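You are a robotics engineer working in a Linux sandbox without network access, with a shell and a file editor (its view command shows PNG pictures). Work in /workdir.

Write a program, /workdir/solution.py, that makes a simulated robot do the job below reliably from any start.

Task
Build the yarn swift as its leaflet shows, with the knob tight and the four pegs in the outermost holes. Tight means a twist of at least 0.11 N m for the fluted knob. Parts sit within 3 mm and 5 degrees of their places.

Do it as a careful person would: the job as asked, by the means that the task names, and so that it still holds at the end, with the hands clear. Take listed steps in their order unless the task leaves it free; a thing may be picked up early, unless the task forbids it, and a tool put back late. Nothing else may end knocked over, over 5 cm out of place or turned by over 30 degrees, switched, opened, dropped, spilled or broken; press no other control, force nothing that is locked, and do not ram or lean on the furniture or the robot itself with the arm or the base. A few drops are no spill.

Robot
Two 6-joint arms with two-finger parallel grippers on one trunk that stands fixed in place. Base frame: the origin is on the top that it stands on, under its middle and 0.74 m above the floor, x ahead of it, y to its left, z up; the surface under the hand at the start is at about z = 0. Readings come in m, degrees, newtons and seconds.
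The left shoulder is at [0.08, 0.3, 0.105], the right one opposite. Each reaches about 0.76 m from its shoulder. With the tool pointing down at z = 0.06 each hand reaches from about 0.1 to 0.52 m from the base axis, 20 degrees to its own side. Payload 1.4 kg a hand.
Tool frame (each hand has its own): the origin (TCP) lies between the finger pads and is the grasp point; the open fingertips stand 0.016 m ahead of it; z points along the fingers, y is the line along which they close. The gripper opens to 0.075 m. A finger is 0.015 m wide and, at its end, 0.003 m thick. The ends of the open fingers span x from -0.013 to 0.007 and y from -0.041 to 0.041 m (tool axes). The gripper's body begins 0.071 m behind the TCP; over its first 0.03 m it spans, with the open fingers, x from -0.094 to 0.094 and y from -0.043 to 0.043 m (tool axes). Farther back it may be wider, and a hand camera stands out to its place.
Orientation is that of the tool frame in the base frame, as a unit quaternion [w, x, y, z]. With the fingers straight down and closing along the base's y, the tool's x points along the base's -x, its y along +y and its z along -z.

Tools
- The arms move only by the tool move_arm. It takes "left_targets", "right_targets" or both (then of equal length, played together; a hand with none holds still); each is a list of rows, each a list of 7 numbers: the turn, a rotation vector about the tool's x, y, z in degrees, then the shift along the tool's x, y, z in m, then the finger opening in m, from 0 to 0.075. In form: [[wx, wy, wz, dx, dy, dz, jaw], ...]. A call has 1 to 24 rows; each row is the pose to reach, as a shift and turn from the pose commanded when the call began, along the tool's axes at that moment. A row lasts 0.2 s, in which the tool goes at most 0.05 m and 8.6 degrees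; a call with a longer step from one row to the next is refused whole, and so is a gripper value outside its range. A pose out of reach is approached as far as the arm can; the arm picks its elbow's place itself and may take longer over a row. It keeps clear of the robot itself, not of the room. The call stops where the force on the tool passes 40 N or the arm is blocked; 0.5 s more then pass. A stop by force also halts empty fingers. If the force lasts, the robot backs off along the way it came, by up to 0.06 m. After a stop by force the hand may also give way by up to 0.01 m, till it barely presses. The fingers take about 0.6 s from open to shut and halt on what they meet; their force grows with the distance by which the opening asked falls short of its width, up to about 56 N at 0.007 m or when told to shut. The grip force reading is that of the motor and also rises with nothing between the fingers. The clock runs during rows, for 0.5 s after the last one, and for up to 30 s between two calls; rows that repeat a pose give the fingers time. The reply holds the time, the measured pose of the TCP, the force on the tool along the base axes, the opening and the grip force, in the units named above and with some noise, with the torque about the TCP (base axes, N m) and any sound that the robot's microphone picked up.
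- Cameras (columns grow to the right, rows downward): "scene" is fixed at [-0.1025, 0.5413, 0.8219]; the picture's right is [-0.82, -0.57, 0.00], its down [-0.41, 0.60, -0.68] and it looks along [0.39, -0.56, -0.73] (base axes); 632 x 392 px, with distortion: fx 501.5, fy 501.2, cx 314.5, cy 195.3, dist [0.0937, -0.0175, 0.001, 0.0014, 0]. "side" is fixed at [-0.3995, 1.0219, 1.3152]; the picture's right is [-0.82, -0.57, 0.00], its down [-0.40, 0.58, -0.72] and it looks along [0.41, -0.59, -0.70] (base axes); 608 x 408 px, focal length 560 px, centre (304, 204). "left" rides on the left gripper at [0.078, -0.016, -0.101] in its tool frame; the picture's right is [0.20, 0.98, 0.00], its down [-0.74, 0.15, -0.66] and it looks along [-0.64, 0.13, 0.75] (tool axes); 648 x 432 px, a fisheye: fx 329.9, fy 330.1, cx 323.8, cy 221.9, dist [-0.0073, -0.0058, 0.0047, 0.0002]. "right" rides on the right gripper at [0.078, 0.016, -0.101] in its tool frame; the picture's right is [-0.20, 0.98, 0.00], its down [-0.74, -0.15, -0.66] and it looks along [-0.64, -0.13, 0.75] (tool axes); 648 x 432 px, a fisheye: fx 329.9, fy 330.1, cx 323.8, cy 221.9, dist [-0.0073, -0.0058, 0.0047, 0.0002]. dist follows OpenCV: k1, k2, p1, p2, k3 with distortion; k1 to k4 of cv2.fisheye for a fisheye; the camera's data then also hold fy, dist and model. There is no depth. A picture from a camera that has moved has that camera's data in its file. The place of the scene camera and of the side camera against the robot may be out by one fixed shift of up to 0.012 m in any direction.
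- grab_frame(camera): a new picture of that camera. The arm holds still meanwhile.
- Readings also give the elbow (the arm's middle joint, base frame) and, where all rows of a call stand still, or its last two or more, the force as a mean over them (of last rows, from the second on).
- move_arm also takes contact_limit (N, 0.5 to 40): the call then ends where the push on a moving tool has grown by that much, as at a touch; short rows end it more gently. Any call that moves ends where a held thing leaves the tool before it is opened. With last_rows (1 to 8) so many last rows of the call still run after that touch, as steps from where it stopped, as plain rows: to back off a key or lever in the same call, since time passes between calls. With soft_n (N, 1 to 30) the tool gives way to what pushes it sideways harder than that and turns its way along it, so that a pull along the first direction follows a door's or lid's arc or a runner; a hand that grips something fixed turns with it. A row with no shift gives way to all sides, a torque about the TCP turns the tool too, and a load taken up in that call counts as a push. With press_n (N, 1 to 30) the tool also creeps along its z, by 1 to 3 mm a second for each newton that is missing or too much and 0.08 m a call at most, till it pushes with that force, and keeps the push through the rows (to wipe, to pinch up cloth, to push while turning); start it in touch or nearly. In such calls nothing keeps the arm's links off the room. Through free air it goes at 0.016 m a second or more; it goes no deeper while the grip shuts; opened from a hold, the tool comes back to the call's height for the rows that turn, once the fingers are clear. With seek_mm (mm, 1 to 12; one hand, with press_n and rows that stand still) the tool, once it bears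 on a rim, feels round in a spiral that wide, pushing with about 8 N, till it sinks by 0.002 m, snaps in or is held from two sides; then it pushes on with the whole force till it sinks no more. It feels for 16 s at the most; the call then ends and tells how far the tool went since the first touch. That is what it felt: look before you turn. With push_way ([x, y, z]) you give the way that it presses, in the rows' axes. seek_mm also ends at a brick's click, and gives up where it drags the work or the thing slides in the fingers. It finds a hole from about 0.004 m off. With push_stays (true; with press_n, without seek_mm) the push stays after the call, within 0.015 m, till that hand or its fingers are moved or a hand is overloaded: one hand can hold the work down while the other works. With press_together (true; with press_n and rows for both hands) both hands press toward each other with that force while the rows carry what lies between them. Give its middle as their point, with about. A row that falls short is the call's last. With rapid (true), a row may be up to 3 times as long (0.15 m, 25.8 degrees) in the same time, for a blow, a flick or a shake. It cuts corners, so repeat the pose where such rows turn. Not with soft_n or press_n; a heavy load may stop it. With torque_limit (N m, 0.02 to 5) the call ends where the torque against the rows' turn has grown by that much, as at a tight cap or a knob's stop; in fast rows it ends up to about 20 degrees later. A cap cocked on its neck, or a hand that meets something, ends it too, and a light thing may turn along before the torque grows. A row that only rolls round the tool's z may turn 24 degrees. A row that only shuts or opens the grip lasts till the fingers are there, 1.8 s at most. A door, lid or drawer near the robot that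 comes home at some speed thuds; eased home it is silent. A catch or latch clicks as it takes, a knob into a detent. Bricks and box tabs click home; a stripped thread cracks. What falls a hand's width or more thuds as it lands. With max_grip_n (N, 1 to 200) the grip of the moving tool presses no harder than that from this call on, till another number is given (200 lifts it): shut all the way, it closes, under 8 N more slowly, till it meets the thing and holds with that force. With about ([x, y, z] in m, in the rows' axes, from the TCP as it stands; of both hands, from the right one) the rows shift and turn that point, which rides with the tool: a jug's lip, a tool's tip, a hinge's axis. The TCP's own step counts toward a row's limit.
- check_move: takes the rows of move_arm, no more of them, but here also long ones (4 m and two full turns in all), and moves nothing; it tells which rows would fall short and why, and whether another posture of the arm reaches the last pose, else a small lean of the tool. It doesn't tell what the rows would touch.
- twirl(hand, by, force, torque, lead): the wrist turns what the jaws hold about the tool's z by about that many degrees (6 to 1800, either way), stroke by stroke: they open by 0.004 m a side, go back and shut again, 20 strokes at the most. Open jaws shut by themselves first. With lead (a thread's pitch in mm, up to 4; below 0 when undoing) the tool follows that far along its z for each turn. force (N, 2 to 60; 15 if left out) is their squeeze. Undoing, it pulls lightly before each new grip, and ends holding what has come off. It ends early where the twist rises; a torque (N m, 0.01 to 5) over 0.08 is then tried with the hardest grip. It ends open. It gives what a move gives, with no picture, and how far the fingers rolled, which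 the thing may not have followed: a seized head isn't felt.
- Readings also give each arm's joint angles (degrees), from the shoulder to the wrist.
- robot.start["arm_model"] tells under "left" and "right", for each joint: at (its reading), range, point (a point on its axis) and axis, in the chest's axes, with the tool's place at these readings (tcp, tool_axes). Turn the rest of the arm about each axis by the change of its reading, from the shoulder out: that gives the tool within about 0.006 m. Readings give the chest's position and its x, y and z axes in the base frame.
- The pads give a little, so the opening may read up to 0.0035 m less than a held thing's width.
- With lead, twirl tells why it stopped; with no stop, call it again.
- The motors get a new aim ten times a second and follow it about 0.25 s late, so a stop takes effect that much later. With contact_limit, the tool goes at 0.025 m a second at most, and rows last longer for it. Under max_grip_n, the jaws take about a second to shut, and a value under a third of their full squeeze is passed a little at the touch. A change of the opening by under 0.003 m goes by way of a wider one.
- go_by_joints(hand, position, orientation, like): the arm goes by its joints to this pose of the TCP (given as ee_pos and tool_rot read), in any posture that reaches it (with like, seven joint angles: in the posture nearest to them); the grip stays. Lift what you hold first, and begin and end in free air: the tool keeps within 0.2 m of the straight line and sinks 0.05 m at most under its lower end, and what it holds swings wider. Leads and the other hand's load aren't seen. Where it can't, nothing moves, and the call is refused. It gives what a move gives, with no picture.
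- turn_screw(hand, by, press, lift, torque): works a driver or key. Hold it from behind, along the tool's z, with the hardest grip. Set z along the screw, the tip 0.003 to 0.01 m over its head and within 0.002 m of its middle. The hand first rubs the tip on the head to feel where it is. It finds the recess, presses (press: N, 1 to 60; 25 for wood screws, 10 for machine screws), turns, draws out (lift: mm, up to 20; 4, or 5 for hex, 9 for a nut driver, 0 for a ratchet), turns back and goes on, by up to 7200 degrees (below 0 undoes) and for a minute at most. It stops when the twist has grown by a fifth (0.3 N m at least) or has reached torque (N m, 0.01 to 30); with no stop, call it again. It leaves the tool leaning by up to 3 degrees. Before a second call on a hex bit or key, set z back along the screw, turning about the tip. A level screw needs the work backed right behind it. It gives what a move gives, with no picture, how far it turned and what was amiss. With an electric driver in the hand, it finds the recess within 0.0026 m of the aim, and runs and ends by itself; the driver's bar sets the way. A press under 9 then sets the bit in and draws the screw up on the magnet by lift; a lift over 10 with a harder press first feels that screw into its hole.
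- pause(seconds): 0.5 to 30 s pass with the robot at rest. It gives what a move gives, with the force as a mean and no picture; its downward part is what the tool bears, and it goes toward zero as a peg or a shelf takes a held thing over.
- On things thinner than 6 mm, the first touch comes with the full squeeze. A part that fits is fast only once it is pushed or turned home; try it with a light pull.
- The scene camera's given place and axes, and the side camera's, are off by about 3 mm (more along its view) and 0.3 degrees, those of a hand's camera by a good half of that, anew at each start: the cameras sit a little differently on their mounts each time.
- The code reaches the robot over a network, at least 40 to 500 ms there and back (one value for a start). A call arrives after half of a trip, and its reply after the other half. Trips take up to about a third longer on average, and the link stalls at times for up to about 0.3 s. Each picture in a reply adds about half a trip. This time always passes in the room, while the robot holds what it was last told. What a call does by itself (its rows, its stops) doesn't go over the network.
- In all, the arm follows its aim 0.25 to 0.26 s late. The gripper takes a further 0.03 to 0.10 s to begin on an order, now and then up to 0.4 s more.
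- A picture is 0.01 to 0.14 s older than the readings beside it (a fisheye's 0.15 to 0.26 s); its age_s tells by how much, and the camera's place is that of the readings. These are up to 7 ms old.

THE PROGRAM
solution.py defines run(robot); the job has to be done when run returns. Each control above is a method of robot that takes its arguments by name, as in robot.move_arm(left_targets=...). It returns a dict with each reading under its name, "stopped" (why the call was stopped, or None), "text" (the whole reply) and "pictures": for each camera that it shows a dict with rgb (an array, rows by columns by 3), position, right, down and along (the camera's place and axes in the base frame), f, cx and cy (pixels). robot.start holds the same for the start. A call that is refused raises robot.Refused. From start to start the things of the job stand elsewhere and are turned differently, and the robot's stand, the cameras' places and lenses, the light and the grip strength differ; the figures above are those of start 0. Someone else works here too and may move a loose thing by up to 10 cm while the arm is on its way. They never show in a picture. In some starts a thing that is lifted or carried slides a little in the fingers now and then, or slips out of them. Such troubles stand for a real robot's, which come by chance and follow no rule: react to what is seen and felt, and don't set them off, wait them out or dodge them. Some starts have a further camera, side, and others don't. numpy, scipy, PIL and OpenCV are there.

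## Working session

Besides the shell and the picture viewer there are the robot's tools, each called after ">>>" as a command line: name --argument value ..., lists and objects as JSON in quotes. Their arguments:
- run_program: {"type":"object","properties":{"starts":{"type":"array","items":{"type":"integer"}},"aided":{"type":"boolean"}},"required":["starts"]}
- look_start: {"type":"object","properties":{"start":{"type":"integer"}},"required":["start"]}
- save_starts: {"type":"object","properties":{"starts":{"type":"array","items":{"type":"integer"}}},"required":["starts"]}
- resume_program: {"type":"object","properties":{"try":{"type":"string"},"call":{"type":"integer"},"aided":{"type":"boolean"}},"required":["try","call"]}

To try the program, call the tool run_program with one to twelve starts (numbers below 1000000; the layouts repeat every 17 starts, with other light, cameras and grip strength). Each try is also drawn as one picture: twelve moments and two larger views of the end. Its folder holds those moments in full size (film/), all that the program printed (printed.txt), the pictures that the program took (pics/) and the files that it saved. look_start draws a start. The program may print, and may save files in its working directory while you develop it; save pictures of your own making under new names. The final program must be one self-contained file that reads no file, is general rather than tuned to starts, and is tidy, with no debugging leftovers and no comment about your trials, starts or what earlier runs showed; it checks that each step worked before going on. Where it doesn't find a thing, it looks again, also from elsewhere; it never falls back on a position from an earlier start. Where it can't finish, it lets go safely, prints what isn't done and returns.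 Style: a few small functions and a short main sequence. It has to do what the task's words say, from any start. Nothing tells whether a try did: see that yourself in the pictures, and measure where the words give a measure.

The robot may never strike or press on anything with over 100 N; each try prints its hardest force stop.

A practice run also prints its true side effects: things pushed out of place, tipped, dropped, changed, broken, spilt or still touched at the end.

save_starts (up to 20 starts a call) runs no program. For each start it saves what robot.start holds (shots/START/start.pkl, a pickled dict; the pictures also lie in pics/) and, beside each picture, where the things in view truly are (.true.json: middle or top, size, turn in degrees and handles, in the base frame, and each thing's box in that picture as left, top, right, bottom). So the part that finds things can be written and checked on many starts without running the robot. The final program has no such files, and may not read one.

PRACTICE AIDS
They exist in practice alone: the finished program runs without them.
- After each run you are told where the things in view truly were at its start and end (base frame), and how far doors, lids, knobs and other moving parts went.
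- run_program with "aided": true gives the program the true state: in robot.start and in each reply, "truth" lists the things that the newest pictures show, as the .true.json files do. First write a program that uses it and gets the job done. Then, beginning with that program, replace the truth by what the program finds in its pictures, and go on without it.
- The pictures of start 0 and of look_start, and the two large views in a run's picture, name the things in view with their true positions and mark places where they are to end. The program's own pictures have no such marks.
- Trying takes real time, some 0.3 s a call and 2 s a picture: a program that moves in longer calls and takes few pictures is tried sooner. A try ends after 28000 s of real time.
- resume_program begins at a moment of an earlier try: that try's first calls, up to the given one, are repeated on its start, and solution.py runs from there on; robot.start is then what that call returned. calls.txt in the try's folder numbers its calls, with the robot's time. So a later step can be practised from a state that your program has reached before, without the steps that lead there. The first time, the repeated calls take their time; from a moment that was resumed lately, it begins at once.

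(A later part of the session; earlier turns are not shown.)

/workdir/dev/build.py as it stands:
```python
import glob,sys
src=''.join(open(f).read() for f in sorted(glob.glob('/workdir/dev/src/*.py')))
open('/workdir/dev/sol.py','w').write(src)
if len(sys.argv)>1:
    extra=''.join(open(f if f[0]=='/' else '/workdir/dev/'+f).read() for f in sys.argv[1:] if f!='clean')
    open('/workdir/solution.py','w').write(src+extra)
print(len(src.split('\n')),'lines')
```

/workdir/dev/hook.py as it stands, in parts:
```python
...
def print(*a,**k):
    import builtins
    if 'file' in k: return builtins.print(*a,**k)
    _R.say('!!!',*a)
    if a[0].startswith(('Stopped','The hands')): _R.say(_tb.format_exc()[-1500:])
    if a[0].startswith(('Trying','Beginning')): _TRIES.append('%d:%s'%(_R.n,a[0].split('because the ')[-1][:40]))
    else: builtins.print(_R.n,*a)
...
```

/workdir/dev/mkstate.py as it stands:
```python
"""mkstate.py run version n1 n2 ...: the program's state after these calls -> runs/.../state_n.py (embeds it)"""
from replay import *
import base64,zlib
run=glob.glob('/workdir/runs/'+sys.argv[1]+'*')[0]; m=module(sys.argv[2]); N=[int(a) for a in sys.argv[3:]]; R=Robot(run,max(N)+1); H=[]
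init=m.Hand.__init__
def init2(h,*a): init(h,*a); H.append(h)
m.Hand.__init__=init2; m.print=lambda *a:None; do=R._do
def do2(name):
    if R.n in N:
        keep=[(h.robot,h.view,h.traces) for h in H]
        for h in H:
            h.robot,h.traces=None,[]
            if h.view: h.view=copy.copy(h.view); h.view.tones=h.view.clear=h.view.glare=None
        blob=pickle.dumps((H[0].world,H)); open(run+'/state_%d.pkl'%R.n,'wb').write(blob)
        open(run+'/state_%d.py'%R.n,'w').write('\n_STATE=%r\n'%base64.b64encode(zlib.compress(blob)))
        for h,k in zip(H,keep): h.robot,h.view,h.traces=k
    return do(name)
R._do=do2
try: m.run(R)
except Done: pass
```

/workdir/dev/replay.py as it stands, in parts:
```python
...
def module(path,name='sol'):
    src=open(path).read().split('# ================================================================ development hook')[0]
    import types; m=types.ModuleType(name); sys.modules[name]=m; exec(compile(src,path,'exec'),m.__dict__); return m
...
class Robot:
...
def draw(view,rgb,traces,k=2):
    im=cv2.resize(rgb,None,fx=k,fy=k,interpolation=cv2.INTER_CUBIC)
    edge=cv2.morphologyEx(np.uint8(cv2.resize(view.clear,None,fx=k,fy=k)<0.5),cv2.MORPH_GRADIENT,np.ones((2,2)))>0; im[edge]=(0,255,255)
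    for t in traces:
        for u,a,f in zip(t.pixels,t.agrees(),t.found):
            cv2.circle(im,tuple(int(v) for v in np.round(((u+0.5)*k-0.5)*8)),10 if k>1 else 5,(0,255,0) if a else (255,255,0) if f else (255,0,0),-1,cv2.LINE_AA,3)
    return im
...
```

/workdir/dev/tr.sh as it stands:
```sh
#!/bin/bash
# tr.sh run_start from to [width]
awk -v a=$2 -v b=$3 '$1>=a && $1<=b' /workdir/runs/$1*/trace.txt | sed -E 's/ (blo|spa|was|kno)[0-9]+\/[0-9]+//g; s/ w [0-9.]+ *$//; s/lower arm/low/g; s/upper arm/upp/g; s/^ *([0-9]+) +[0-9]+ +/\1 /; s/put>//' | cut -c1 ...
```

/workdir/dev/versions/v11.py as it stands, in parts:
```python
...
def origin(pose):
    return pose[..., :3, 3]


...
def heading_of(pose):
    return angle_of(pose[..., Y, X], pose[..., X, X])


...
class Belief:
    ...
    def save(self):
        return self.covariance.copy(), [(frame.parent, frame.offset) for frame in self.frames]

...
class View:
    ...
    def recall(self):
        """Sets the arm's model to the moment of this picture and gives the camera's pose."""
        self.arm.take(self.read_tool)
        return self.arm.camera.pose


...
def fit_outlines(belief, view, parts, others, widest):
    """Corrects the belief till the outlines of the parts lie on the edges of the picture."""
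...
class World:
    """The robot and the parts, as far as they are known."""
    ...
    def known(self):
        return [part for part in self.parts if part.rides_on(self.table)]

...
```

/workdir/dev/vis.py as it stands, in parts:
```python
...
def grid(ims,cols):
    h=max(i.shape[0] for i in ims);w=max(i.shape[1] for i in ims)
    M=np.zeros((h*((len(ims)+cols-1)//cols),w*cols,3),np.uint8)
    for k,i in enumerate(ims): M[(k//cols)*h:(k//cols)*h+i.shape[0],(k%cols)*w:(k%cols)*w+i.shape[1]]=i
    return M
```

View /workdir/runs/046_start1005/film.png

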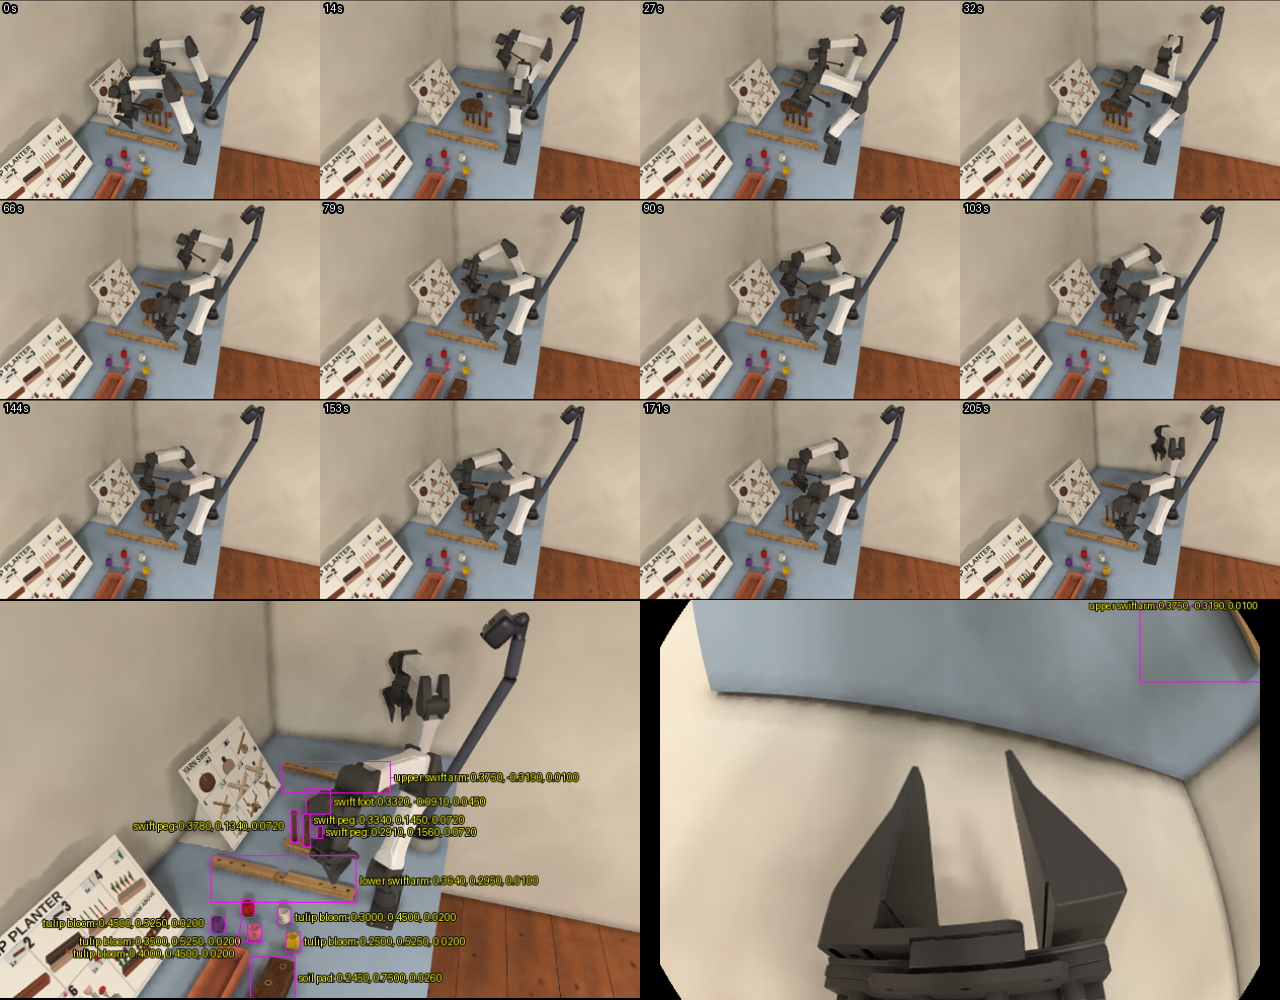

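```bash
cd /workdir/dev; export OMP_NUM_THREADS=1 OPENBLAS_NUM_THREADS=1; cat ../runs/046_start1005/calls.txt | tail -32 | tr '\n' ';'; cat replay.py; python build.py hook.py
```

```text
56 102.9 s move_arm;57 103.0 s grab_frame;58 104.7 s move_arm;59 104.8 s grab_frame;60 106.7 s move_arm;61 106.8 s grab_frame;62 108.3 s move_arm;63 109.7 s move_arm;64 112.0 s move_arm;65 112.1 s grab_frame;66 144.2 s move_arm;67 144.4 s grab_frame;68 146.2 s move_arm;69 146.3 s grab_frame;70 148.1 s move_arm;71 149.6 s move_arm;72 151.0 s move_arm;73 152.6 s move_arm;74 154.1 s move_arm;75 155.5 s move_arm;76 157.0 s move_arm;77 158.4 s move_arm;78 159.9 s move_arm;79 161.3 s move_arm;80 161.4 s grab_frame;81 163.9 s move_arm;82 166.4 s move_arm;83 167.6 s move_arm;84 169.1 s move_arm;85 170.9 s move_arm;86 171.0 s grab_frame;87 205.2 s move_arm;"""Replays a logged run with the code that made it; keeps a snapshot of the world before each look."""
import sys,glob,pickle,os,importlib.util,copy
sys.path.insert(0,'/workdir/dev')
import numpy as np, cv2
from PIL import Image
from vis import save,grid,crop
np.set_printoptions(precision=4,suppress=True,linewidth=200)
def module(path,name='sol'):
    src=open(path).read().split('# ================================================================ development hook')[0]
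    import types; m=types.ModuleType(name); sys.modules[name]=m; exec(compile(src,path,'exec'),m.__dict__); return m
class Done(BaseException): pass
class Robot:
    class Refused(Exception): pass
    def __init__(s,run,stop=10**9):
        s.run=run; s.start,s.log=pickle.load(open(run+'/log.pkl','rb')); s.n=0; s.stop=stop
        s.pics=sorted((f for f in glob.glob(run+'/pics/*.png') if not os.path.basename(f).startswith('000')),key=lambda f:int(os.path.basename(f).split('_')[0])); s.k=0
    def _do(s,name):
        if s.n>=min(len(s.log),s.stop): raise Done
        m,kw,r=s.log[s.n]; s.n+=1
        if m!=name: print('desync at',s.n); raise Done
        if name=='grab_frame':
            r=copy.deepcopy(r)
            for c in r['pictures']: r['pictures'][c]['rgb']=np.array(Image.open(s.pics[s.k]).convert('RGB')); s.k+=1
            s.reply=r
        return r
    def move_arm(s,**kw): return s._do('move_arm')
    def grab_frame(s,**kw): return s._do('grab_frame')
def snapshots(run,version,stop=10**9):
    """call number -> pickled (world, arm name, picture, jaw, table tone, truth), just before the picture is digested"""
    m=module(version); R=Robot(run,stop); S={}; snap=m.Hand.snap
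    def snap2(h):
        tone=h.view and h.view.table; v=snap(h); room,h.world.room=h.world.room,None
        S[R.n]=pickle.dumps((h.world,h.arm.name,R.pics[R.k-1],{k:x for k,x in R.reply['pictures'][h.arm.name].items() if k!='rgb'},h.width,tone,R.reply.get('truth'))); h.world.room=room; return v
    m.Hand.snap=snap2
    try: m.run(R)
    except Done: pass
    pickle.dump(S,open(run+'/snaps.pkl','wb')); return S
def state(run,n,m):
    W,name,f,pic,jaw,tone,truth=pickle.loads(pickle.load(open(run+'/snaps.pkl','rb'))[n])
    for p in W.parts: p.become(p.kind)
    pic['rgb']=np.array(Image.open(f).convert('RGB')); arm=[a for a in W.arms if a.name==name][0]
    log=pickle.load(open(run+'/log.pkl','rb'))[1]; arm.latest=arm.read_tool([r for k,kw,r in log[:n] if k=='move_arm'][-1])
    return W,m.View(arm,pic,jaw,tone),pic['rgb'],truth
def draw(view,rgb,traces,k=2):
    im=cv2.resize(rgb,None,fx=k,fy=k,interpolation=cv2.INTER_CUBIC)
    edge=cv2.morphologyEx(np.uint8(cv2.resize(view.clear,None,fx=k,fy=k)<0.5),cv2.MORPH_GRADIENT,np.ones((2,2)))>0; im[edge]=(0,255,255)
    for t in traces:
        for u,a,f in zip(t.pixels,t.agrees(),t.found):
            cv2.circle(im,tuple(int(v) for v in np.round(((u+0.5)*k-0.5)*8)),10 if k>1 else 5,(0,255,0) if a else (255,255,0) if f else (255,0,0),-1,cv2.LINE_AA,3)
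    return im
if __name__=='__main__':
    print(len(snapshots(sys.argv[1],sys.argv[2],int(sys.argv[3]) if len(sys.argv)>3 else 10**9)))
2012 lines
```

>>> run_program --starts '[1005]' --aided true

```text
start 1005: the program ran to its end; ended at 192 s after 84 calls; force stops 0; side effects: none; picture: runs/047_start1005/film.png
truly, at the start (base frame, m): swift foot middle [0.408, -0.046, 0.045], turned -117.0 degrees; thick spacer middle [0.399, -0.2, 0.011], turned -107.0 degrees; nylon washer middle [0.325, -0.215, 0.004], turned 68.0 degrees; lower swift arm middle [0.364, 0.295, 0.01], turned -3.0 degrees; upper swift arm middle [0.375, -0.319, 0.01], turned 173.0 degrees; swift peg middle [0.247, 0.167, 0.072], turned -104.0 degrees; swift peg middle [0.291, 0.156, 0.072], turned -104.0 degrees; swift peg middle [0.334, 0.145, 0.072], turned -104.0 degrees; swift peg middle [0.378, 0.134, 0.072], turned -104.0 degrees; fluted knob middle [0.26, 0.022, 0.013], turned 84.0 degrees; tulip bloom middle [0.4, 0.45, 0.02], turned -90.0 degrees; peg block middle [0.313, 0.151, 0.012], turned -104.0 degrees; tulip bloom middle [0.3, 0.45, 0.02], turned -90.0 degrees; tulip bloom middle [0.35, 0.525, 0.02], turned -90.0 degrees; tulip bloom middle [0.45, 0.525, 0.02], turned -90.0 degrees; tulip bloom middle [0.25, 0.525, 0.02], turned -90.0 degrees
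truly, at the end (base frame, m): swift foot middle [0.317, -0.094, 0.045], turned -113.0 degrees; thick spacer middle [0.317, -0.093, 0.037], turned -102.0 degrees; nylon washer middle [0.325, -0.215, 0.004], turned 68.0 degrees; lower swift arm middle [0.364, 0.295, 0.01], turned -3.0 degrees; upper swift arm middle [0.375, -0.319, 0.01], turned 173.0 degrees; swift peg middle [0.247, 0.167, 0.072], turned -104.0 degrees; swift peg middle [0.291, 0.156, 0.072], turned -104.0 degrees; swift peg middle [0.334, 0.145, 0.072], turned -104.0 degrees; swift peg middle [0.378, 0.134, 0.072], turned -104.0 degrees; fluted knob middle [0.26, 0.022, 0.013], turned 84.0 degrees; tulip bloom middle [0.25, 0.525, 0.02], turned -90.0 degrees; tulip bloom middle [0.3, 0.45, 0.02], turned -90.0 degrees; tulip bloom middle [0.35, 0.525, 0.02], turned -90.0 degrees; tulip bloom middle [0.4, 0.45, 0.02], turned -90.0 degrees; soil pad middle [0.245, 0.75, 0.026], turned -90.0 degrees; tulip bloom middle [0.45, 0.525, 0.02], turned -90.0 degrees
83 Stopped, because no hand can bring the lower arm to its place. Not done: the lower arm, the upper arm, the washer, the knob, the pegs.
84 retries 2 83:Beginning the step anew, because no hand 83:Beginning the step anew, because no hand calls 84 sim 192 real 340
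```

```bash
cd /workdir/dev; export OMP_NUM_THREADS=1 OPENBLAS_NUM_THREADS=1; cp versions/final_v11.py ../solution.py; ./tr.sh 047_start1005 0 200 200 | grep -v "settle\|survey" | head -70; time python mkstate.py 047_start1005 versions/v11.py 83; cat src/40_search*.py
```

```text
28 FIND foot True 12 [0.98] [409.3 -44.5 -0.0]
28 FIND low True 12 [0.87] [375.6 -318.8 -0.0]
28 FIND upp True 12 [0.65 0.57 0.41 0.33 0.35 0.13 0.17 0.67 0.02 0.67 0.58 0.65 0.59 0.67 0.70 0.65 0.46] [-96.4 915.7 0.0]
28 FIND block True 12 [0.98] [312.8 152.1 0.0]
28 FIND spacer True 12 [0.98] [400.5 -199.5 -0.1]
28 FIND washer True 12 [0.87] [326.4 -214.7 0.0]
28 FIND knob True 12 [0.97] [260.0 23.1 -0.1]
28 === PICK spacer right [400.5 -199.5 -0.0] posture [16.45 0.36 0.02 13.61 20.00 0.01]
29 l pick>travel>park 11 tcp [159.2 470.8 199.8] lag [0.4 0.6 -0.4 -0.1 -0.3 0.5] miss [-0.9 -2.4 -0.3]
30 r pick>travel 10 tcp [400.3 -200.5 67.5] lag [0.1 0.1 -0.2 0.1 0.2 -0.3] miss [-0.2 -1.1 -0.5]
31 LOOK pick foo96/40 upp85/83 peg88/17 spacer err [0.8 -0.7 -0.1] tilt 0.0/0
33 LOOK pick foo94/40 upp85/74 peg66/9 spacer err [0.9 -0.6 -0.1] tilt 0.0/0
35 r pick>set_jaw 3 tcp [399.1 -200.8 18.6] lag [-0.1 0.3 -0.3 0.0 0.2 -0.1] miss [-0.9 -0.2 0.6]
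37 LOOK pick foo96/40 upp87/83 spa*100/40 peg83/24  inhand [5.0 0.2 17.9] spacer err [0.5 -1.4 0.1] tilt 1.3/1
37 === PUT spacer right [408.6 -44.1 26.3] posture [36.28 0.43 0.04 -5.31 20.54 -0.28]
38 r travel 11 tcp [406.0 -47.0 124.4] lag [0.0 0.5 -1.0 0.3 0.0 0.3] miss [-1.5 -2.0 -0.9]
39 LOOK align foo100/40 upp100/19 spa*98/40 peg100/16 peg91/47 peg92/64  inhand [5.0 0.2 18.0] off [-1.2 -0.1 78.8] spacer err [0.7 0.7 0.1] tilt 0.7/0 foot err [0.8 0.7 0.3] tilt 0.1/0
44 LOOK align foo100/40 upp100/14 spa*97/40 peg100/12 peg91/45 peg92/64  inhand [5.0 0.2 17.9] off [-1.1 0.4 70.4] spacer err [0.7 -0.1 0.7] tilt 0.2/1 foot err [0.8 0.5 0.4] tilt 0.1/0
46 r slide_down 4 tcp [407.5 -46.7 104.3] lag [0.1 -0.0 0.1 -0.7 -0.0 -0.0] miss [0.0 -0.2 3.3]
47 LOOK slide_down foo100/40 upp100/10 spa*100/40 peg100/4 peg92/40 peg85/64  inhand [5.0 0.1 18.0] off [-0.1 0.4 59.4] spacer err [0.6 -0.3 -0.2] tilt 0.1/1 foot err [0.7 0.3 0.4] tilt 0.2/0
48 r slide_down 4 tcp [407.5 -46.2 95.3] lag [0.0 0.1 0.3 -0.8 -0.1 0.1] miss [0.2 0.5 4.9]
49 LOOK slide_down foo100/40 upp100/5 spa*96/40 peg85/40 peg86/65  inhand [5.0 0.1 18.0] off [-0.1 0.3 49.9] spacer err [0.8 -0.4 -0.6] tilt 0.1/1 foot err [0.8 0.3 0.5] tilt 0.2/0
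50 r slide_down 5 tcp [406.7 -46.4 85.4] lag [-0.0 0.1 0.2 -0.9 -0.1 0.2] miss [-0.7 0.3 4.4]
51 LOOK slide_down foo100/40 spa*100/40 peg95/40 peg90/65  inhand [5.0 0.1 18.2] off [0.1 -0.2 40.1] spacer err [0.8 0.4 -0.4] tilt 0.1/1 foot err [0.7 0.6 0.5] tilt 0.2/0
52 r slide_down 4 tcp [407.3 -46.5 75.5] lag [0.0 0.3 -0.3 -0.3 -0.1 0.4] miss [0.1 -0.1 4.2]
53 LOOK slide_down foo100/40 spa*100/40 peg97/38 peg90/66  inhand [5.0 0.1 18.2] off [0.2 -0.1 30.0] spacer err [0.8 0.6 -0.5] tilt 0.3/1 foot err [0.6 0.7 0.5] tilt 0.2/0
54 r slide_down 4 tcp [407.4 -46.6 65.2] lag [0.2 0.2 -0.1 -0.5 -0.3 0.4] miss [0.4 -0.4 3.8]
55 LOOK slide_down foo98/40 spa*100/40 peg93/30 peg88/65  inhand [5.0 0.1 18.3] off [0.3 -0.0 19.4] spacer err [0.9 0.6 -1.1] tilt 0.3/1 foot err [0.6 0.7 0.5] tilt 0.2/0
56 r slide_down 4 tcp [407.3 -46.3 54.7] lag [0.0 0.2 -0.2 -0.5 0.0 0.2] miss [0.2 -0.0 3.9]
57 LOOK slide_down foo93/40 spa*88/40 peg95/20 peg94/57  inhand [5.0 0.1 18.4] off [0.6 0.1 9.1] spacer err [1.1 1.1 -1.4] tilt 0.3/1 foot err [0.6 1.0 0.5] tilt 0.2/0
58 r slide_down 4 tcp [407.0 -45.7 45.5] lag [-0.1 0.2 -0.4 -0.2 0.1 0.1] miss [-0.1 0.4 2.9]
59 LOOK slide_down foo87/40 spa*74/40 peg100/11 peg91/54  inhand [5.0 0.2 18.5] off [0.5 0.2 -0.2] spacer err [1.0 1.2 -1.7] tilt 0.2/1 foot err [0.5 1.1 0.5] tilt 0.2/0
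60 r  3 tcp [407.8 -45.6 47.1] lag [0.1 -0.2 0.0 -0.5 -0.1 0.0] miss [0.4 0.2 1.7]
61 r set_jaw 3 tcp [408.0 -45.4 47.5] lag [0.0 -0.2 0.0 -0.5 -0.0 -0.1] miss [-1.5 -1.4 -1.3]
62 r rise 8 tcp [408.8 -46.1 126.8] lag [0.1 0.1 -0.4 0.5 -0.0 0.1] miss [0.9 -0.5 -1.3]
63 LOOK check_seat foo100/40 upp100/22 peg100/9 peg91/46 peg95/64 spacer err [1.0 0.5 -0.5] tilt 1.7/0 foot err [0.8 0.4 0.6] tilt 0.2/0
63 SITE 209.16/60 [-90.0 -45.0 -0.5]
63 === PICK foot right [408.6 -45.8 0.5] posture [36.12 0.43 0.07 -6.00 9.86 -0.11]
64 r pick>travel 4 tcp [406.5 -46.0 115.2] lag [-0.1 0.8 -1.2 0.5 -0.1 0.0] miss [-2.5 -0.3 0.6]
65 LOOK pick foo100/40 upp100/44 peg100/17 peg90/40 peg89/66 foot err [0.7 0.1 0.6] tilt 0.2/0
67 LOOK pick foo100/40 upp100/24 peg100/8 peg94/40 peg81/66 foot err [0.9 0.0 0.6] tilt 0.2/0
71 r pick>set_jaw 3 tcp [408.8 -46.1 74.2] lag [-0.1 0.0 0.0 -0.0 0.2 -0.0] miss [-0.1 -0.2 -0.4]
77 LOOK pick foo*100/40 upp100/40 peg100/9 peg94/40 peg82/65  inhand [11.1 0.1 72.5] foot err [1.1 0.3 1.8] tilt 0.5/0
77 === PUT foot right [318.6 -90.8 0.0] posture [38.94 0.33 0.07 -4.06 8.63 0.04]
78 r travel 7 tcp [316.8 -95.3 114.1] lag [0.4 -2.8 -2.5 0.5 -0.0 0.1] miss [-1.9 -4.3 -0.9]
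79 r  9 tcp [318.0 -92.5 74.9] lag [0.1 -2.4 -1.7 0.2 0.0 -0.0] miss [-0.7 -1.7 4.4]
80 r  3 tcp [317.8 -93.1 75.3] lag [0.1 -2.9 -2.0 0.9 -0.0 0.0] miss [-0.2 -0.6 0.4]
81 r set_jaw 3 tcp [322.4 -89.2 93.2] lag [0.1 -1.2 -0.1 -0.0 -0.0 -0.0] miss [-0.1 -0.8 -6.8]
82 r rise 6 tcp [321.9 -89.1 132.4] lag [-0.1 0.1 -0.3 0.2 0.0 -0.1] miss [-0.5 0.1 -0.8]
83 LOOK check_seat foo92/40 upp89/73 peg87/40 peg88/59 peg94/59 peg85/56 foot err [-0.1 1.0 0.1] tilt 0.1/0
83 !!! Beginning the step anew, because no hand can bring the low to its place.
83 SITE 209.09/60 [0.0 0.0 -0.1]
83 !!! Beginning the step anew, because no hand can bring the low to its place.
83 SITE 209.09/60 [0.0 0.0 -0.1]
83 !!! Stopped, because no hand can bring the low to its place. Not done: the low, the upp, the washer, the knob, the pegs.
83 Traceback (most recent call last):
84 r park 17 tcp [173.3 -499.6 200.1] lag [0.5 0.2 -0.1 0.0 -0.3 0.7] miss [-1.8 -0.4 0.1]
84 !!! retries 2 83:Beginning the step anew, because no hand 83:Beginning the step anew, because no hand calls 84 sim 192 real 340


# ---------------------------------------------------------------- the table from above

CELL = 0.004
GRID_CORNER = np.array([-0.14, -0.9])
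GRID = np.stack(np.mgrid[:235, :450], -1) * CELL + GRID_CORNER
GRID_POINTS = np.dstack([GRID, np.zeros(GRID.shape[:2])])


def unexplained(view, parts):
    """Where the picture shows something else than the gripper and these parts."""
    camera, covered = view.recall(), np.zeros(view.clear.shape, np.uint8)
    for part in parts:
        seen = inv(camera) @ part.pose
        for solid in part.solids:
            points = apply(seen, solid.outline(origin(inv(seen))))
            if points[:, Z].min() > -0.05:
                cv2.fillPoly(covered, [np.int32(view.pixels(points))], 1)
    return view.clear * (1 - cv2.dilate(covered, np.ones((5, 5))))


def from_above(view, image, height):
    """The image laid out on the grid at a height, and the camera's distance from each cell."""
    points = apply(inv(view.recall()) @ shift(z=height), GRID_POINTS)
    return sample(image, view.pixels(points)), norm(points, axis=2)


def footprint(solid, yaw, widening):
    """A mask of the grid cells that a solid covers."""
    size = int((solid.half.max() + widening) / CELL) + 1
    cells = np.dstack([*np.mgrid[-size:size + 1, -size:size + 1] * CELL, np.zeros((2 * size + 1,) * 2)])
    return np.float32(solid.distance(apply(turn(Z, -yaw), cells) * [1, 1, 0] + solid.middle) < widening)


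def likely_places(part, heading, views, known, count=8):
    """The poses on the table, headed about this way, where the pictures have the part's colour in its shape."""
    solid = next(solid for solid in part.solids if solid.colour)
    total = np.zeros(GRID.shape[:2] + (3,), np.float32)
    for view in views:
        layers = np.dstack([likeness(solid.colour, view.tones), likeness("table", view.tones), view.clear])
        laid, distance = from_above(view, layers * unexplained(view, known)[..., None], solid.middle[Z])
        total += laid / distance[..., None] ** 3
    colour, table, _ = np.moveaxis(total / (total[..., 2:] + 0.5), -1, 0)
    yaws, scores = heading + (np.arange(-90, 90, 3) if part.is_long else np.zeros(1)), []
    for yaw in yaws:
        inside, around = footprint(solid, yaw, 0), footprint(solid, yaw, 0.02)
        around -= np.pad(inside, (len(around) - len(inside)) // 2)
        scores.append(cv2.filter2D(colour, -1, inside / inside.sum())
                      + cv2.filter2D(table - colour, -1, 0.5 * around / around.sum()))
    best, places = np.max(scores, 0), []
    for _ in range(count):
        cell = np.unravel_index(np.argmax(best), best.shape)
        if best[cell] < 0.55:
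            break
        places.append(shift(*GRID[cell]) @ turn(Z, yaws[np.argmax([score[cell] for score in scores])]))
        offsets = apply(inv(places[-1]), GRID_POINTS)
        best[(abs(offsets[..., :2]) < np.clip(solid.half[:2] * 0.5, 0.025, None)).all(-1)] = 0
    return places


def leaning_places(part, flat_places, views, known):
    """Near each of these places, the pose in which a bar that leans on something best covers its colour."""
    points = np.array([[x, y, 0.012] for x in np.linspace(-0.25, 0.25, 26) for y in (-0.035, -0.009, 0.009, 0.035)])
    inside = part.solids[0].distance(points) < 0
    layers = [(2 * likeness("light wood", view.tones) - 1) * unexplained(view, known) for view in views]
    cameras, random = [inv(view.recall()) for view in views], np.random.default_rng(0)
    for place in flat_places:
        best = np.zeros((5, 1))
        for size in 0.6 ** np.arange(6):
            guesses = best + size * random.normal(size=(5, 2000)) * [[0.06], [0.03], [0.01], [8], [8]]
            x, y, z, yaw, pitch = guesses
            poses = place @ shift(x, y, abs(z) + 0.22 * abs(np.radians(pitch))) @ turn(Z, yaw) @ turn(Y, pitch)
            seen = np.array([sample(layer, view.pixels(apply(camera @ poses, points)))
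                             for view, camera, layer in zip(views, cameras, layers)])
            k = np.argmax(np.where(inside, seen, -np.maximum(seen, 0)).sum((0, 2)))
            best = guesses[:, [k]]
        yield from poses[k] @ turn(X, [0, 15, -15])


def distance_map(mask):
    """The distance of each grid cell from a mask; below zero inside it."""
    outside, inside = (cv2.distanceTransform(np.uint8(cells), cv2.DIST_L2, 5) for cells in (mask == 0, mask))
    return np.clip((outside - inside) * CELL, -1, 1)


def at_cells(grid_map, points):
    cell = np.clip(np.int32((points[..., :2] - GRID_CORNER) / CELL + 0.5), 0, np.array(GRID.shape[:2]) - 1)
    return grid_map[cell[..., X], cell[..., Y]]


def opened(mask, size):
    return cv2.morphologyEx(np.uint8(mask), cv2.MORPH_OPEN, np.ones((size, size))) > 0


def closed(mask, size):
    disc = cv2.getStructuringElement(cv2.MORPH_ELLIPSE, (size, size))
    return cv2.morphologyEx(np.uint8(mask), cv2.MORPH_CLOSE, disc) > 0


class Room:
    """All that is not part of the kit: walls, low things, and leaflets that stand leaning back."""

    LEVELS = (0.0, 0.06, 0.12)
    LEAN = np.radians(24)

    def __init__(self, views, parts, middle):
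        free, seen = np.zeros((3,) + GRID.shape[:2], bool), np.zeros(GRID.shape[:2], bool)
        for view in views:
            shown = unexplained(view, parts)
            table = opened((likeness("table", view.tones) > 0.5) & ~view.glare, 3)
            layers = np.dstack([shown * table, cv2.erode(shown, np.ones((5, 5)))])
            for k, height in enumerate(self.LEVELS):
                laid, distance = from_above(view, layers, height)
                laid = (laid > 0.5) & (distance < 0.9)[..., None]
                free[k:] |= laid[..., 0]
                seen |= laid[..., 1] & (k == 0)
        on_table, beyond = self.extent(opened(free[0], 7))
        by_the_robot = (GRID[..., X] < 0.13) & (abs(GRID[..., Y]) < 0.43)
        by_a_part = [part.solids[0].distance(apply(inv(part.pose), GRID_POINTS)) < 0.015 for part in parts]
        things = ~free & seen & on_table & ~by_the_robot & ~np.any(by_a_part, 0)
        self.walls, self.tall = distance_map(beyond), distance_map(closed(opened(things[2], 7), 25))
        self.low = [distance_map(opened(level & (self.tall > CELL), size)) for level, size in zip(things, (3, 7))]
        nearest = (self.tall < 0) & (norm(GRID - middle[:2], axis=2) < at_cells(self.tall, middle) + 0.02)
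        back = (GRID[nearest] - middle[:2]).sum(0)
        self.back = np.r_[back / (norm(back) + 1e-9), 0]

    @staticmethod
    def extent(table):
        """The table's area, and what lies beyond it on the sides where the robot does not stand."""
        hull = cv2.convexHull(cv2.findNonZero(np.uint8(table)))
        corners, beyond = GRID[hull[:, 0, 1], hull[:, 0, 0]], np.zeros(table.shape, bool)
        for normal in ring(1, 180)[:, :2]:
            if normal[X] > -0.2:
                beyond |= GRID @ normal > (corners @ normal).max()
        return cv2.fillConvexPoly(np.uint8(0 * table), hull, 1) > 0, beyond

    def distance(self, points):
        upright = points - points[..., Z:] * np.tan(self.LEAN) * self.back
        nearest = np.maximum(at_cells(self.tall, points), at_cells(self.tall, upright) * np.cos(self.LEAN))
        for outline, top in zip(self.low, self.LEVELS[1:]):
            nearest = np.minimum(nearest, np.maximum(at_cells(outline, points), points[..., Z] - top))
        return np.minimum(nearest, at_cells(self.walls, points))


class World:
    """The robot and the parts, as far as they are known."""

    LYING, LEANING = spread(10, 10, 0.2, 0.1, 0.1, 3), spread(10, 10, 8, 6, 3, 3)

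    def __init__(self, start):
        self.belief = Belief()
        self.table = Frame(self.belief, None)
        self.arms = [Arm(self.table, name, start) for name in ("left", "right")]
        kinds = ["foot", "lower arm", "upper arm", "block", "spacer", "washer", "knob"] + 4 * ["peg"]
        self.parts = [Part(self.belief, kind) for kind in kinds]
        self.foot, self.lower, self.upper, self.block, self.spacer, self.washer, self.knob = self.parts[:7]
        self.pegs = self.parts[7:]
        for peg, x in zip(self.pegs, BLOCK_HOLES):
            peg.reset(self.block, shift(x, 0, 0.009), spread(0.3, 0.3, 0.2, 0.7, 0.7))
        self.room, self.setbacks = None, 0

    def known(self):
        return [part for part in self.parts if part.rides_on(self.table)]

    def riders(self, part):
        return [other for other in self.parts if other.rides_on(part)]

    def base_of(self, part):
        """The thing on the table that a part lies in or on, or else the part itself."""
        return part if part.parent is self.table else self.base_of(part.parent)

    def return_to_now(self):
        for arm in self.arms:
            arm.take(arm.latest)

    def map_room(self, views):
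        self.room = Room(views, self.known(), origin(self.foot.pose))
        self.return_to_now()

    def try_place(self, part, pose, views):
        """Fits a part to the pictures, beginning at this pose; gives the share of its outline seen.
        A part that leans on something is freer to fit, so its share counts less."""
        leans, counts = origin(pose)[Z] > 0.002, np.zeros(2)
        part.reset(self.table, pose, (self.LEANING if leans else self.LYING) + spread(rz=20 * (part is self.knob)))
        ranges = np.array([norm(origin(view.recall()) - origin(pose)) for view in views])
        for k in np.argsort(ranges):
            traces = digest(self.belief, views[k], self.riders(part), self.known())
            counts += (ranges.min() / ranges[k]) ** 2 * support(of_part(traces, part))
        return counts[0] / (counts[1] + 5 + 40 * leans) - 0.1 * leans

    def find(self, part, views):
        """Looks for a part on the table in these pictures; tells whether it is there. A long part may seem
        to fit with its holes one place off, so it is also tried shifted along."""
        def try_all(poses):
            for pose in poses:
                if max(rivals, key=itemgetter(0))[0] < 0.85:
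                    self.belief.restore(without)
                    rivals.append((self.try_place(part, pose, views), part.pose, self.belief.save()))
            return max(rivals, key=itemgetter(0))

        last_place = laid_flat(part.pose)
        rivals = [(0.55, last_place, self.belief.save())]
        part.reset(None, last_place, spread())
        without = self.belief.save()
        places = likely_places(part, heading_of(last_place), views, self.known())
        best = try_all(places + [last_place])
        if best[0] < 0.7 and part in (self.lower, self.upper) and self.room and len(views) > 1:
            self.belief.restore(without)
            best = try_all(list(leaning_places(part, places[:3], views, self.known())))
        if part.is_long:
            best = try_all(best[1] @ shift(np.array([0.04, -0.04, 0.08, -0.08, 0.02, -0.02, 0.12, -0.12])))
        self.belief.restore(best[2])
        self.return_to_now()
        return best is not rivals[0]

    def second_guess(self, part, view, steps, deviation, margin=0.15):
        """If a part fits a picture badly, moves it by the step, in its parent's axes, that fits clearly better."""
        view.recall()
        saved, best, in_view = self.belief.save(), (-1,), 0
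        for k, step in enumerate([np.eye(4), *steps]):
            self.belief.restore(saved)
            part.offset = step @ part.offset
            part.jostle(deviation * (k > 0))
            guess = self.belief.save()
            agreeing, expected = support(fit_outlines(self.belief, view, self.riders(part), self.known(), 10), 15)
            in_view = in_view or expected
            score = agreeing / max(expected, 0.8 * in_view, 1) + margin * (k == 0) - 0.001 * k
            best = max(best, (score, guess), key=itemgetter(0))
            if score > 0.92 or not in_view:
                break
        self.belief.restore(best[1])

    def tell_arms_apart(self, views):
        """The middle hole of the lower arm lies deep, in its notch; that of the upper arm lies on top."""
        def votes():
            count, holes = 0, (self.lower.shapes[1], self.upper.shapes[1])
            for view in views:
                view.recall()
                saved = self.belief.save()
                traces = fit_outlines(self.belief, view, [self.lower, self.upper], self.known(), 4)
                count += sum(trace.agrees().sum() for trace in traces if trace.shape in holes)
                self.belief.restore(saved)
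            return count

        def swap():
            self.lower, self.upper = self.upper, self.lower
            self.lower.become("lower arm")
            self.upper.become("upper arm")

        unswapped = votes()
        swap()
        if votes() < unswapped:
            swap()
        self.return_to_now()
real	2m2.760s
user	2m2.554s
sys	0m0.292s
```

```bash
cd /workdir/dev; export OMP_NUM_THREADS=1 OPENBLAS_NUM_THREADS=1; cat > t_fs.py <<'E'
"""t_fs.py run version: replays the survey, prints all rivals; keeps the state before the finds"""
from replay import *
import time
run=glob.glob('/workdir/runs/'+sys.argv[1]+'*')[0]; m=module(sys.argv[2]); R=Robot(run,29)
tp=m.World.try_place; fd=m.World.find
def tp2(W,part,pose,views):
    r=tp(W,part,pose,views); print('   ',np.round(1000*m.origin(pose)[:2]),'%.0f'%m.heading_of(pose),'->',np.round(1000*m.origin(part.pose)[:2]),'%.0f'%m.heading_of(part.pose),'%.2f'%r); return r
K={}
def fd2(W,part,views):
    print(part.kind); K['W'],K['V']=W,views; r=fd(W,part,views); return r
m.World.try_place,m.World.find=tp2,fd2
try: m.run(R)
except Done: pass
W,V=K['W'],K['V']; ims=[]
for v,f in zip(V,R.pics):
    v.recall(); T=m.fit_outlines(W.belief,v,W.known(),W.known(),4)
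    ims.append(draw(v,np.array(Image.open(f).convert('RGB')),T,1))
save(grid(ims[:6],3),'/tmp/s.png') if False else Image.fromarray(np.vstack([np.hstack(ims[0:3]),np.hstack(ims[3:6])])).save('/tmp/s.png')
E
time python t_fs.py 047_start1005 versions/v11.py
```

```text
foot
    [404. -56.] 0 -> [409. -44.] 0 0.98
lower arm
    [ 376. -320.] -6 -> [ 376. -319.] -7 0.87
upper arm
    [388. 296.] -3 -> [402. 295.] -3 0.65
    [276. 304.] -3 -> [284. 301.] -3 0.57
    [500. 292.] -3 -> [494. 289.] -3 0.41
    [348. 816.] -90 -> [351. 820.] -90 0.33
    [432. 852.] -90 -> [432. 852.] -90 0.35
    [348. 704.] -90 -> [348. 704.] -90 0.13
    [-92. -20.] -90 -> [-92. -20.] -90 0.17
    [-88. 896.] -90 -> [-94. 896.] -90 0.67
    [0. 0.] 0 -> [0. 0.] 0 0.02
    [-94. 856.] -90 -> [-96. 856.] -90 0.67
    [-94. 936.] -90 -> [-97. 929.] -90 0.58
    [-94. 816.] -90 -> [-97. 816.] -90 0.65
    [-94. 976.] -90 -> [-98. 961.] -90 0.59
    [-94. 876.] -90 -> [-96. 876.] -90 0.67
    [-94. 916.] -90 -> [-96. 916.] -90 0.70
    [-94. 776.] -90 -> [-97. 776.] -90 0.65
    [ -94. 1016.] -90 -> [ -97. 1002.] -90 0.46
block
    [308. 152.] -15 -> [313. 152.] -14 0.98
spacer
    [ 400. -200.] 0 -> [ 400. -199.] 0 0.98
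washer
    [ 328. -216.] 0 -> [ 326. -215.] -0 0.87
knob
    [260.  24.] 0 -> [260.  23.] 22 0.97
real	0m26.717s
user	0m26.543s
sys	0m0.324s
```

View /tmp/s.png

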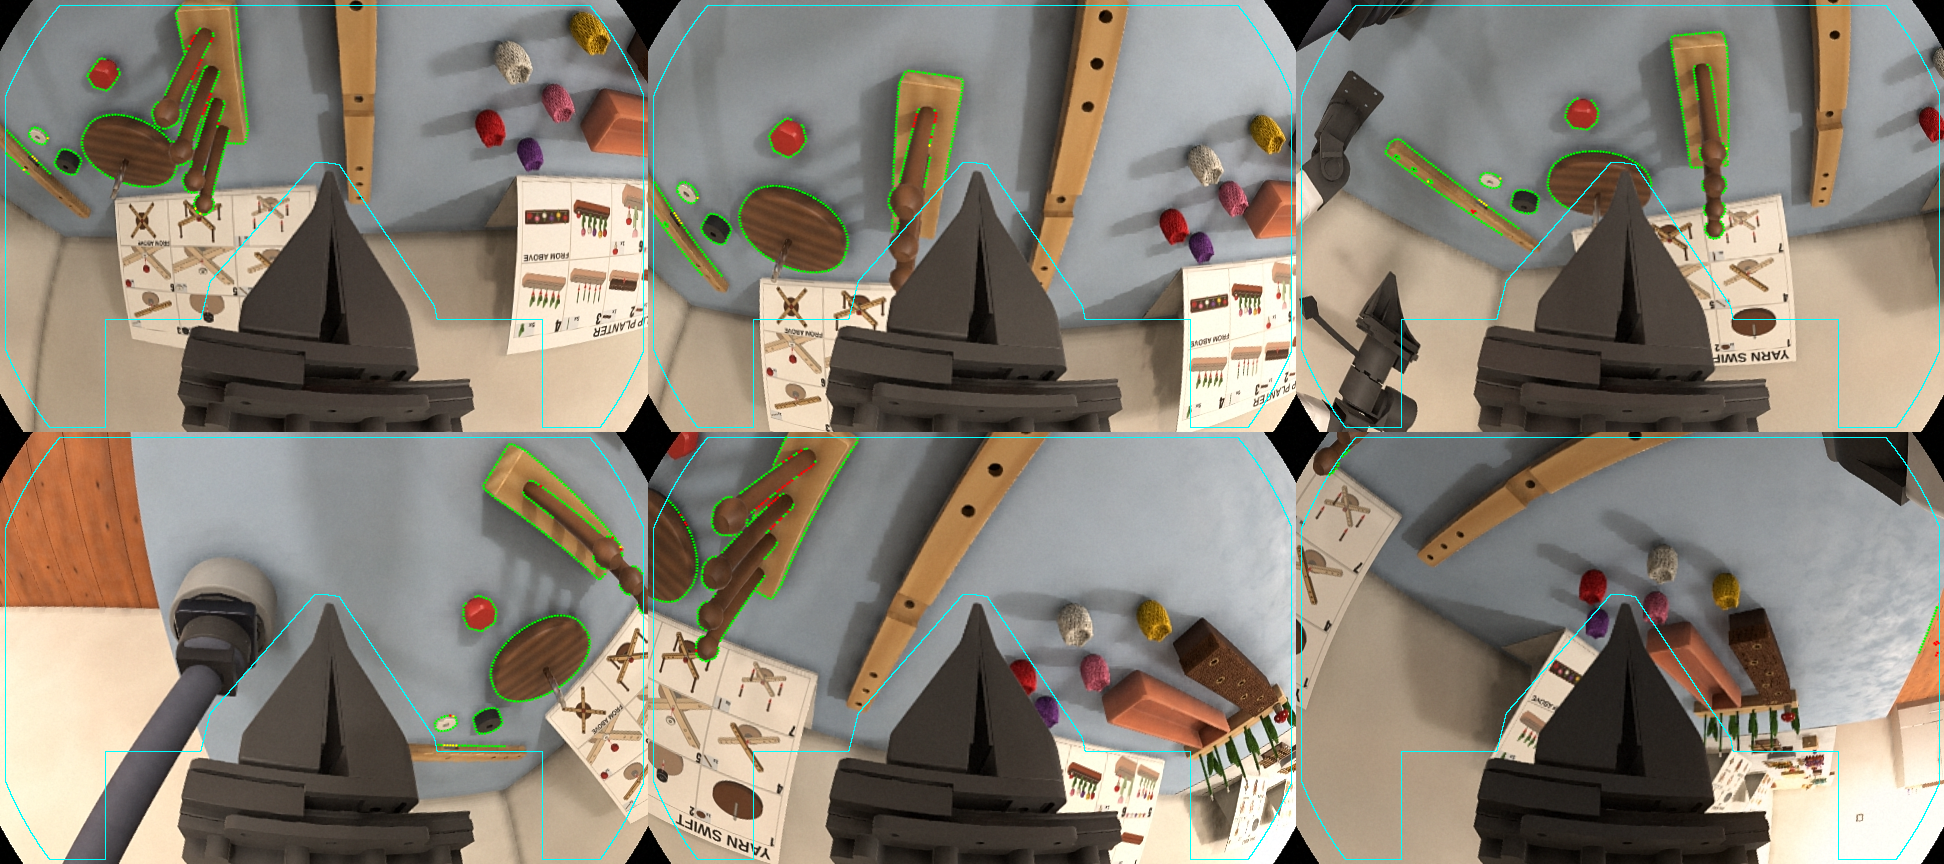

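```bash
cd /workdir/runs; for r in 04[0-5]_start*; do [ -f $r/trace.txt ] && grep -H "FIND" $r/trace.txt | awk '$2==28||$3==28||1' | grep "True 12" | sed -E 's/\/trace.txt: *[0-9]+ +[0-9]+ +FIND//' | awk -v r=$r '{s=$0; match(s,/\[[^]]*\]/); t=substr(s,RSTART+1,RLENGTH-2); n=split(t,a," "); b=0; for(i=1;i<=n;i++) if(a[i]>b)b=a[i]; if(b<0.85||n>1) print s}'; done | cut -c1-200
```

```text
040_start104 upper arm True 12 [0.64 0.55 0.42 0.32 0.34 0.15 0.54 0.13 0.02 0.50 0.83 0.45 0.68 0.64 0.83 0.43 0.55] [363.4 296.0 0.1]
040_start104 washer True 12 [0.84 0.37 0.38 0.36 0.37 0.15 0.40 0.14 0.16] [326.6 -215.6 0.0]
040_start105 lower arm True 12 [0.67 0.81 0.32 0.52 0.63 0.48 0.21 0.62 0.02 0.63 0.52 0.56 0.38 0.81 0.82 0.48 0.32] [499.6 389.2 -0.1]
040_start105 upper arm True 12 [0.71 0.56 0.63 0.20 0.62 0.18 0.13 0.07 0.02 0.58 0.93] [353.5 -223.9 0.1]
040_start106 lower arm True 12 [0.83 0.44 0.50 0.86] [486.5 338.9 -0.1]
040_start106 washer True 12 [0.81 0.40 0.38 0.06 0.26 0.41 0.32 0.37 0.13] [329.9 48.8 -0.0]
040_start107 washer True 12 [0.82 0.24 0.22 0.12 0.26 0.30 0.13 0.22 0.10] [485.2 -122.8 0.0]
040_start110 spacer True 12 [0.78 0.56 0.42 0.48 0.50 0.22 0.40 0.23 0.28] [190.5 -180.2 -0.0]
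040_start111 lower arm True 12 [0.82 0.79 0.49 0.48 0.32 0.53 0.51 0.44 0.01 0.64 0.64 0.52 0.42 0.64 0.82 0.49 0.49] [256.5 -140.6 0.0]
040_start111 upper arm True 12 [0.78 0.35 0.53 0.49 0.13 0.32 0.58 0.42 0.01 0.63 0.56 0.56 0.42 0.70 0.78 0.48 0.36] [449.9 531.2 -0.0]
040_start111 washer True 12 [0.79 0.33 0.47 0.41 0.48 0.43 0.47 0.06 0.13] [316.1 19.1 0.0]
040_start112 washer True 12 [0.83 0.37 0.35 0.05 0.36 0.39 0.26 0.32 0.12] [240.2 1.4 0.0]
040_start113 spacer True 12 [0.79 0.40 0.27 0.40 0.14 0.12 0.23 0.23 0.36] [194.3 -211.6 -0.0]
040_start113 washer True 12 [0.84 0.36 0.39 0.36 0.30 0.37 0.51 0.45 0.17] [206.8 -133.8 0.0]
040_start113 knob True 12 [0.77 0.96] [504.0 -158.3 -0.0]
040_start114 spacer True 12 [0.81 0.49 0.46 0.19 0.51 0.28 0.46 0.24 0.22] [156.4 -223.0 -0.0]
040_start118 upper arm True 12 [0.84 0.51 0.48 0.30 0.26 0.55 0.14 0.10 0.06 0.66 0.72 0.53 0.59 0.55 0.72 0.48 0.60] [375.2 182.8 0.0]
043_start119 upper arm True 12 [0.18 0.95] [388.5 -401.2 -0.0]
043_start119 block True 12 [0.60 0.98] [191.6 63.2 0.0]
043_start119 spacer True 12 [0.72 0.46 0.37 0.25 0.53 0.50 0.17 0.23 0.27] [134.9 -176.1 0.0]
043_start119 washer True 12 [0.78 0.34 0.38 0.35 0.32 0.39 0.24 0.12 0.19] [150.5 -65.7 0.0]
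043_start120 washer True 12 [0.81 0.44 0.38 0.33 0.38 0.26 0.19 0.24 0.10] [291.1 -471.0 0.0]
043_start121 upper arm True 12 [0.78 0.42 0.56 0.30 0.35 0.15 0.44 0.12 0.02 0.61 0.65 0.47 0.54 0.61 0.79 0.42 0.57] [360.6 297.7 0.1]
043_start121 washer True 12 [0.84 0.37 0.35 0.38 0.45 0.15 0.45 0.23 0.04] [325.3 -215.3 0.0]
043_start123 lower arm True 12 [0.84 0.45 0.50 0.85] [486.4 338.3 -0.1]
043_start123 washer True 12 [0.82 0.43 0.37 0.51 0.16 0.36 0.32 0.32 0.12] [330.5 48.6 -0.0]
043_start126 washer True 12 [0.76 0.29 0.37 0.46 0.33 0.49 0.37 0.35 0.11] [359.6 -207.0 0.0]
043_start128 lower arm True 12 [0.84 0.93] [451.3 530.3 -0.0]
043_start128 washer True 12 [0.83 0.36 0.46 0.39 0.52 0.35 0.33 0.30 0.14] [317.1 19.3 -0.0]
043_start130 spacer True 12 [0.78 0.39 0.12 0.26 0.43 0.22 0.22 0.25 0.25] [193.4 -212.2 0.0]
043_start130 washer True 12 [0.84 0.36 0.37 0.38 0.34 0.27 0.49 0.40 0.14] [206.1 -134.8 0.0]
043_start132 spacer True 12 [0.76 0.59 0.21 0.26 0.19 0.20 0.58 0.28 0.32] [212.3 -246.8 0.0]
043_start132 washer True 12 [0.78 0.37 0.34 0.37 0.31 0.41 0.26 0.20 0.11] [238.1 -148.6 0.0]
043_start133 upper arm True 12 [0.19 0.22 0.94] [434.7 -493.5 -0.0]
043_start133 block True 12 [0.55 0.55 0.49 0.98] [185.4 -11.2 0.0]
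043_start133 spacer True 12 [0.78 0.51 0.06 0.26 0.15 0.17 0.24 0.09 0.29] [175.1 -194.1 -0.0]
043_start135 upper arm True 12 [0.84 0.52 0.48 0.27 0.26 0.56 0.13 0.11 0.06 0.65 0.72 0.53 0.60 0.83 0.72 0.49 0.52] [376.7 181.4 -0.0]
045_start131 spacer True 12 [0.76 0.49 0.46 0.46 0.22 0.26 0.29 0.23 0.28] [155.5 -223.4 -0.0]
045_start131 washer True 12 [0.77 0.40 0.37 0.39 0.34 0.20 0.18 0.37 0.15] [433.8 -134.9 0.0]
045_start136 lower arm True 12 [0.17 0.95] [444.4 271.9 -0.0]
045_start136 upper arm True 12 [0.17 0.68 0.96] [386.7 -401.8 -0.0]
045_start136 block True 12 [0.57 0.98] [191.4 63.3 0.0]
045_start136 spacer True 12 [0.79 0.47 0.52 0.36 0.48 0.28 0.16 0.32 0.30] [134.1 -175.9 0.0]
045_start136 washer True 12 [0.80 0.42 0.35 0.35 0.12 0.37 0.45 0.41 0.14] [149.7 -65.9 0.0]
045_start138 washer True 12 [0.84 0.44 0.35 0.37 0.47 0.42 0.24 0.30 0.15] [327.2 -216.4 0.1]
045_start139 foot True 12 [0.28 0.91] [345.8 12.9 0.0]
045_start139 upper arm True 12 [0.77 0.33 0.43 0.23 0.38 0.18 0.15 0.52 0.02 0.58 0.50 0.53 0.37 0.77 0.77 0.45 0.33] [501.7 387.2 -0.0]
045_start141 washer True 12 [0.74 0.26 0.24 0.12 0.24 0.26 0.30 0.14 0.07] [485.5 -122.7 0.0]
045_start148 spacer True 12 [0.75 0.51 0.48 0.40 0.22 0.28 0.49 0.29 0.21] [155.9 -222.9 -0.0]
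045_start158 washer True 12 [0.78 0.25 0.25 0.12 0.24 0.29 0.30 0.24 0.07] [485.2 -123.9 0.0]
045_start165 washer True 12 [0.69 0.37 0.36 0.41 0.29 0.26 0.31 0.34 0.17] [435.7 -135.0 0.0]
045_start175 upper arm True 12 [0.75 0.41 0.91] [486.9 -243.3 -0.1]
045_start175 washer True 12 [0.79 0.24 0.26 0.26 0.29 0.12 0.31 0.14 0.10] [482.7 -122.9 0.0]
045_start209 washer True 12 [0.79 0.26 0.25 0.12 0.23 0.26 0.33 0.22 0.10] [484.6 -124.0 0.0]
045_start216 spacer True 12 [0.72 0.47 0.46 0.26 0.50 0.28 0.26 0.26 0.29] [156.4 -222.0 -0.0]
```

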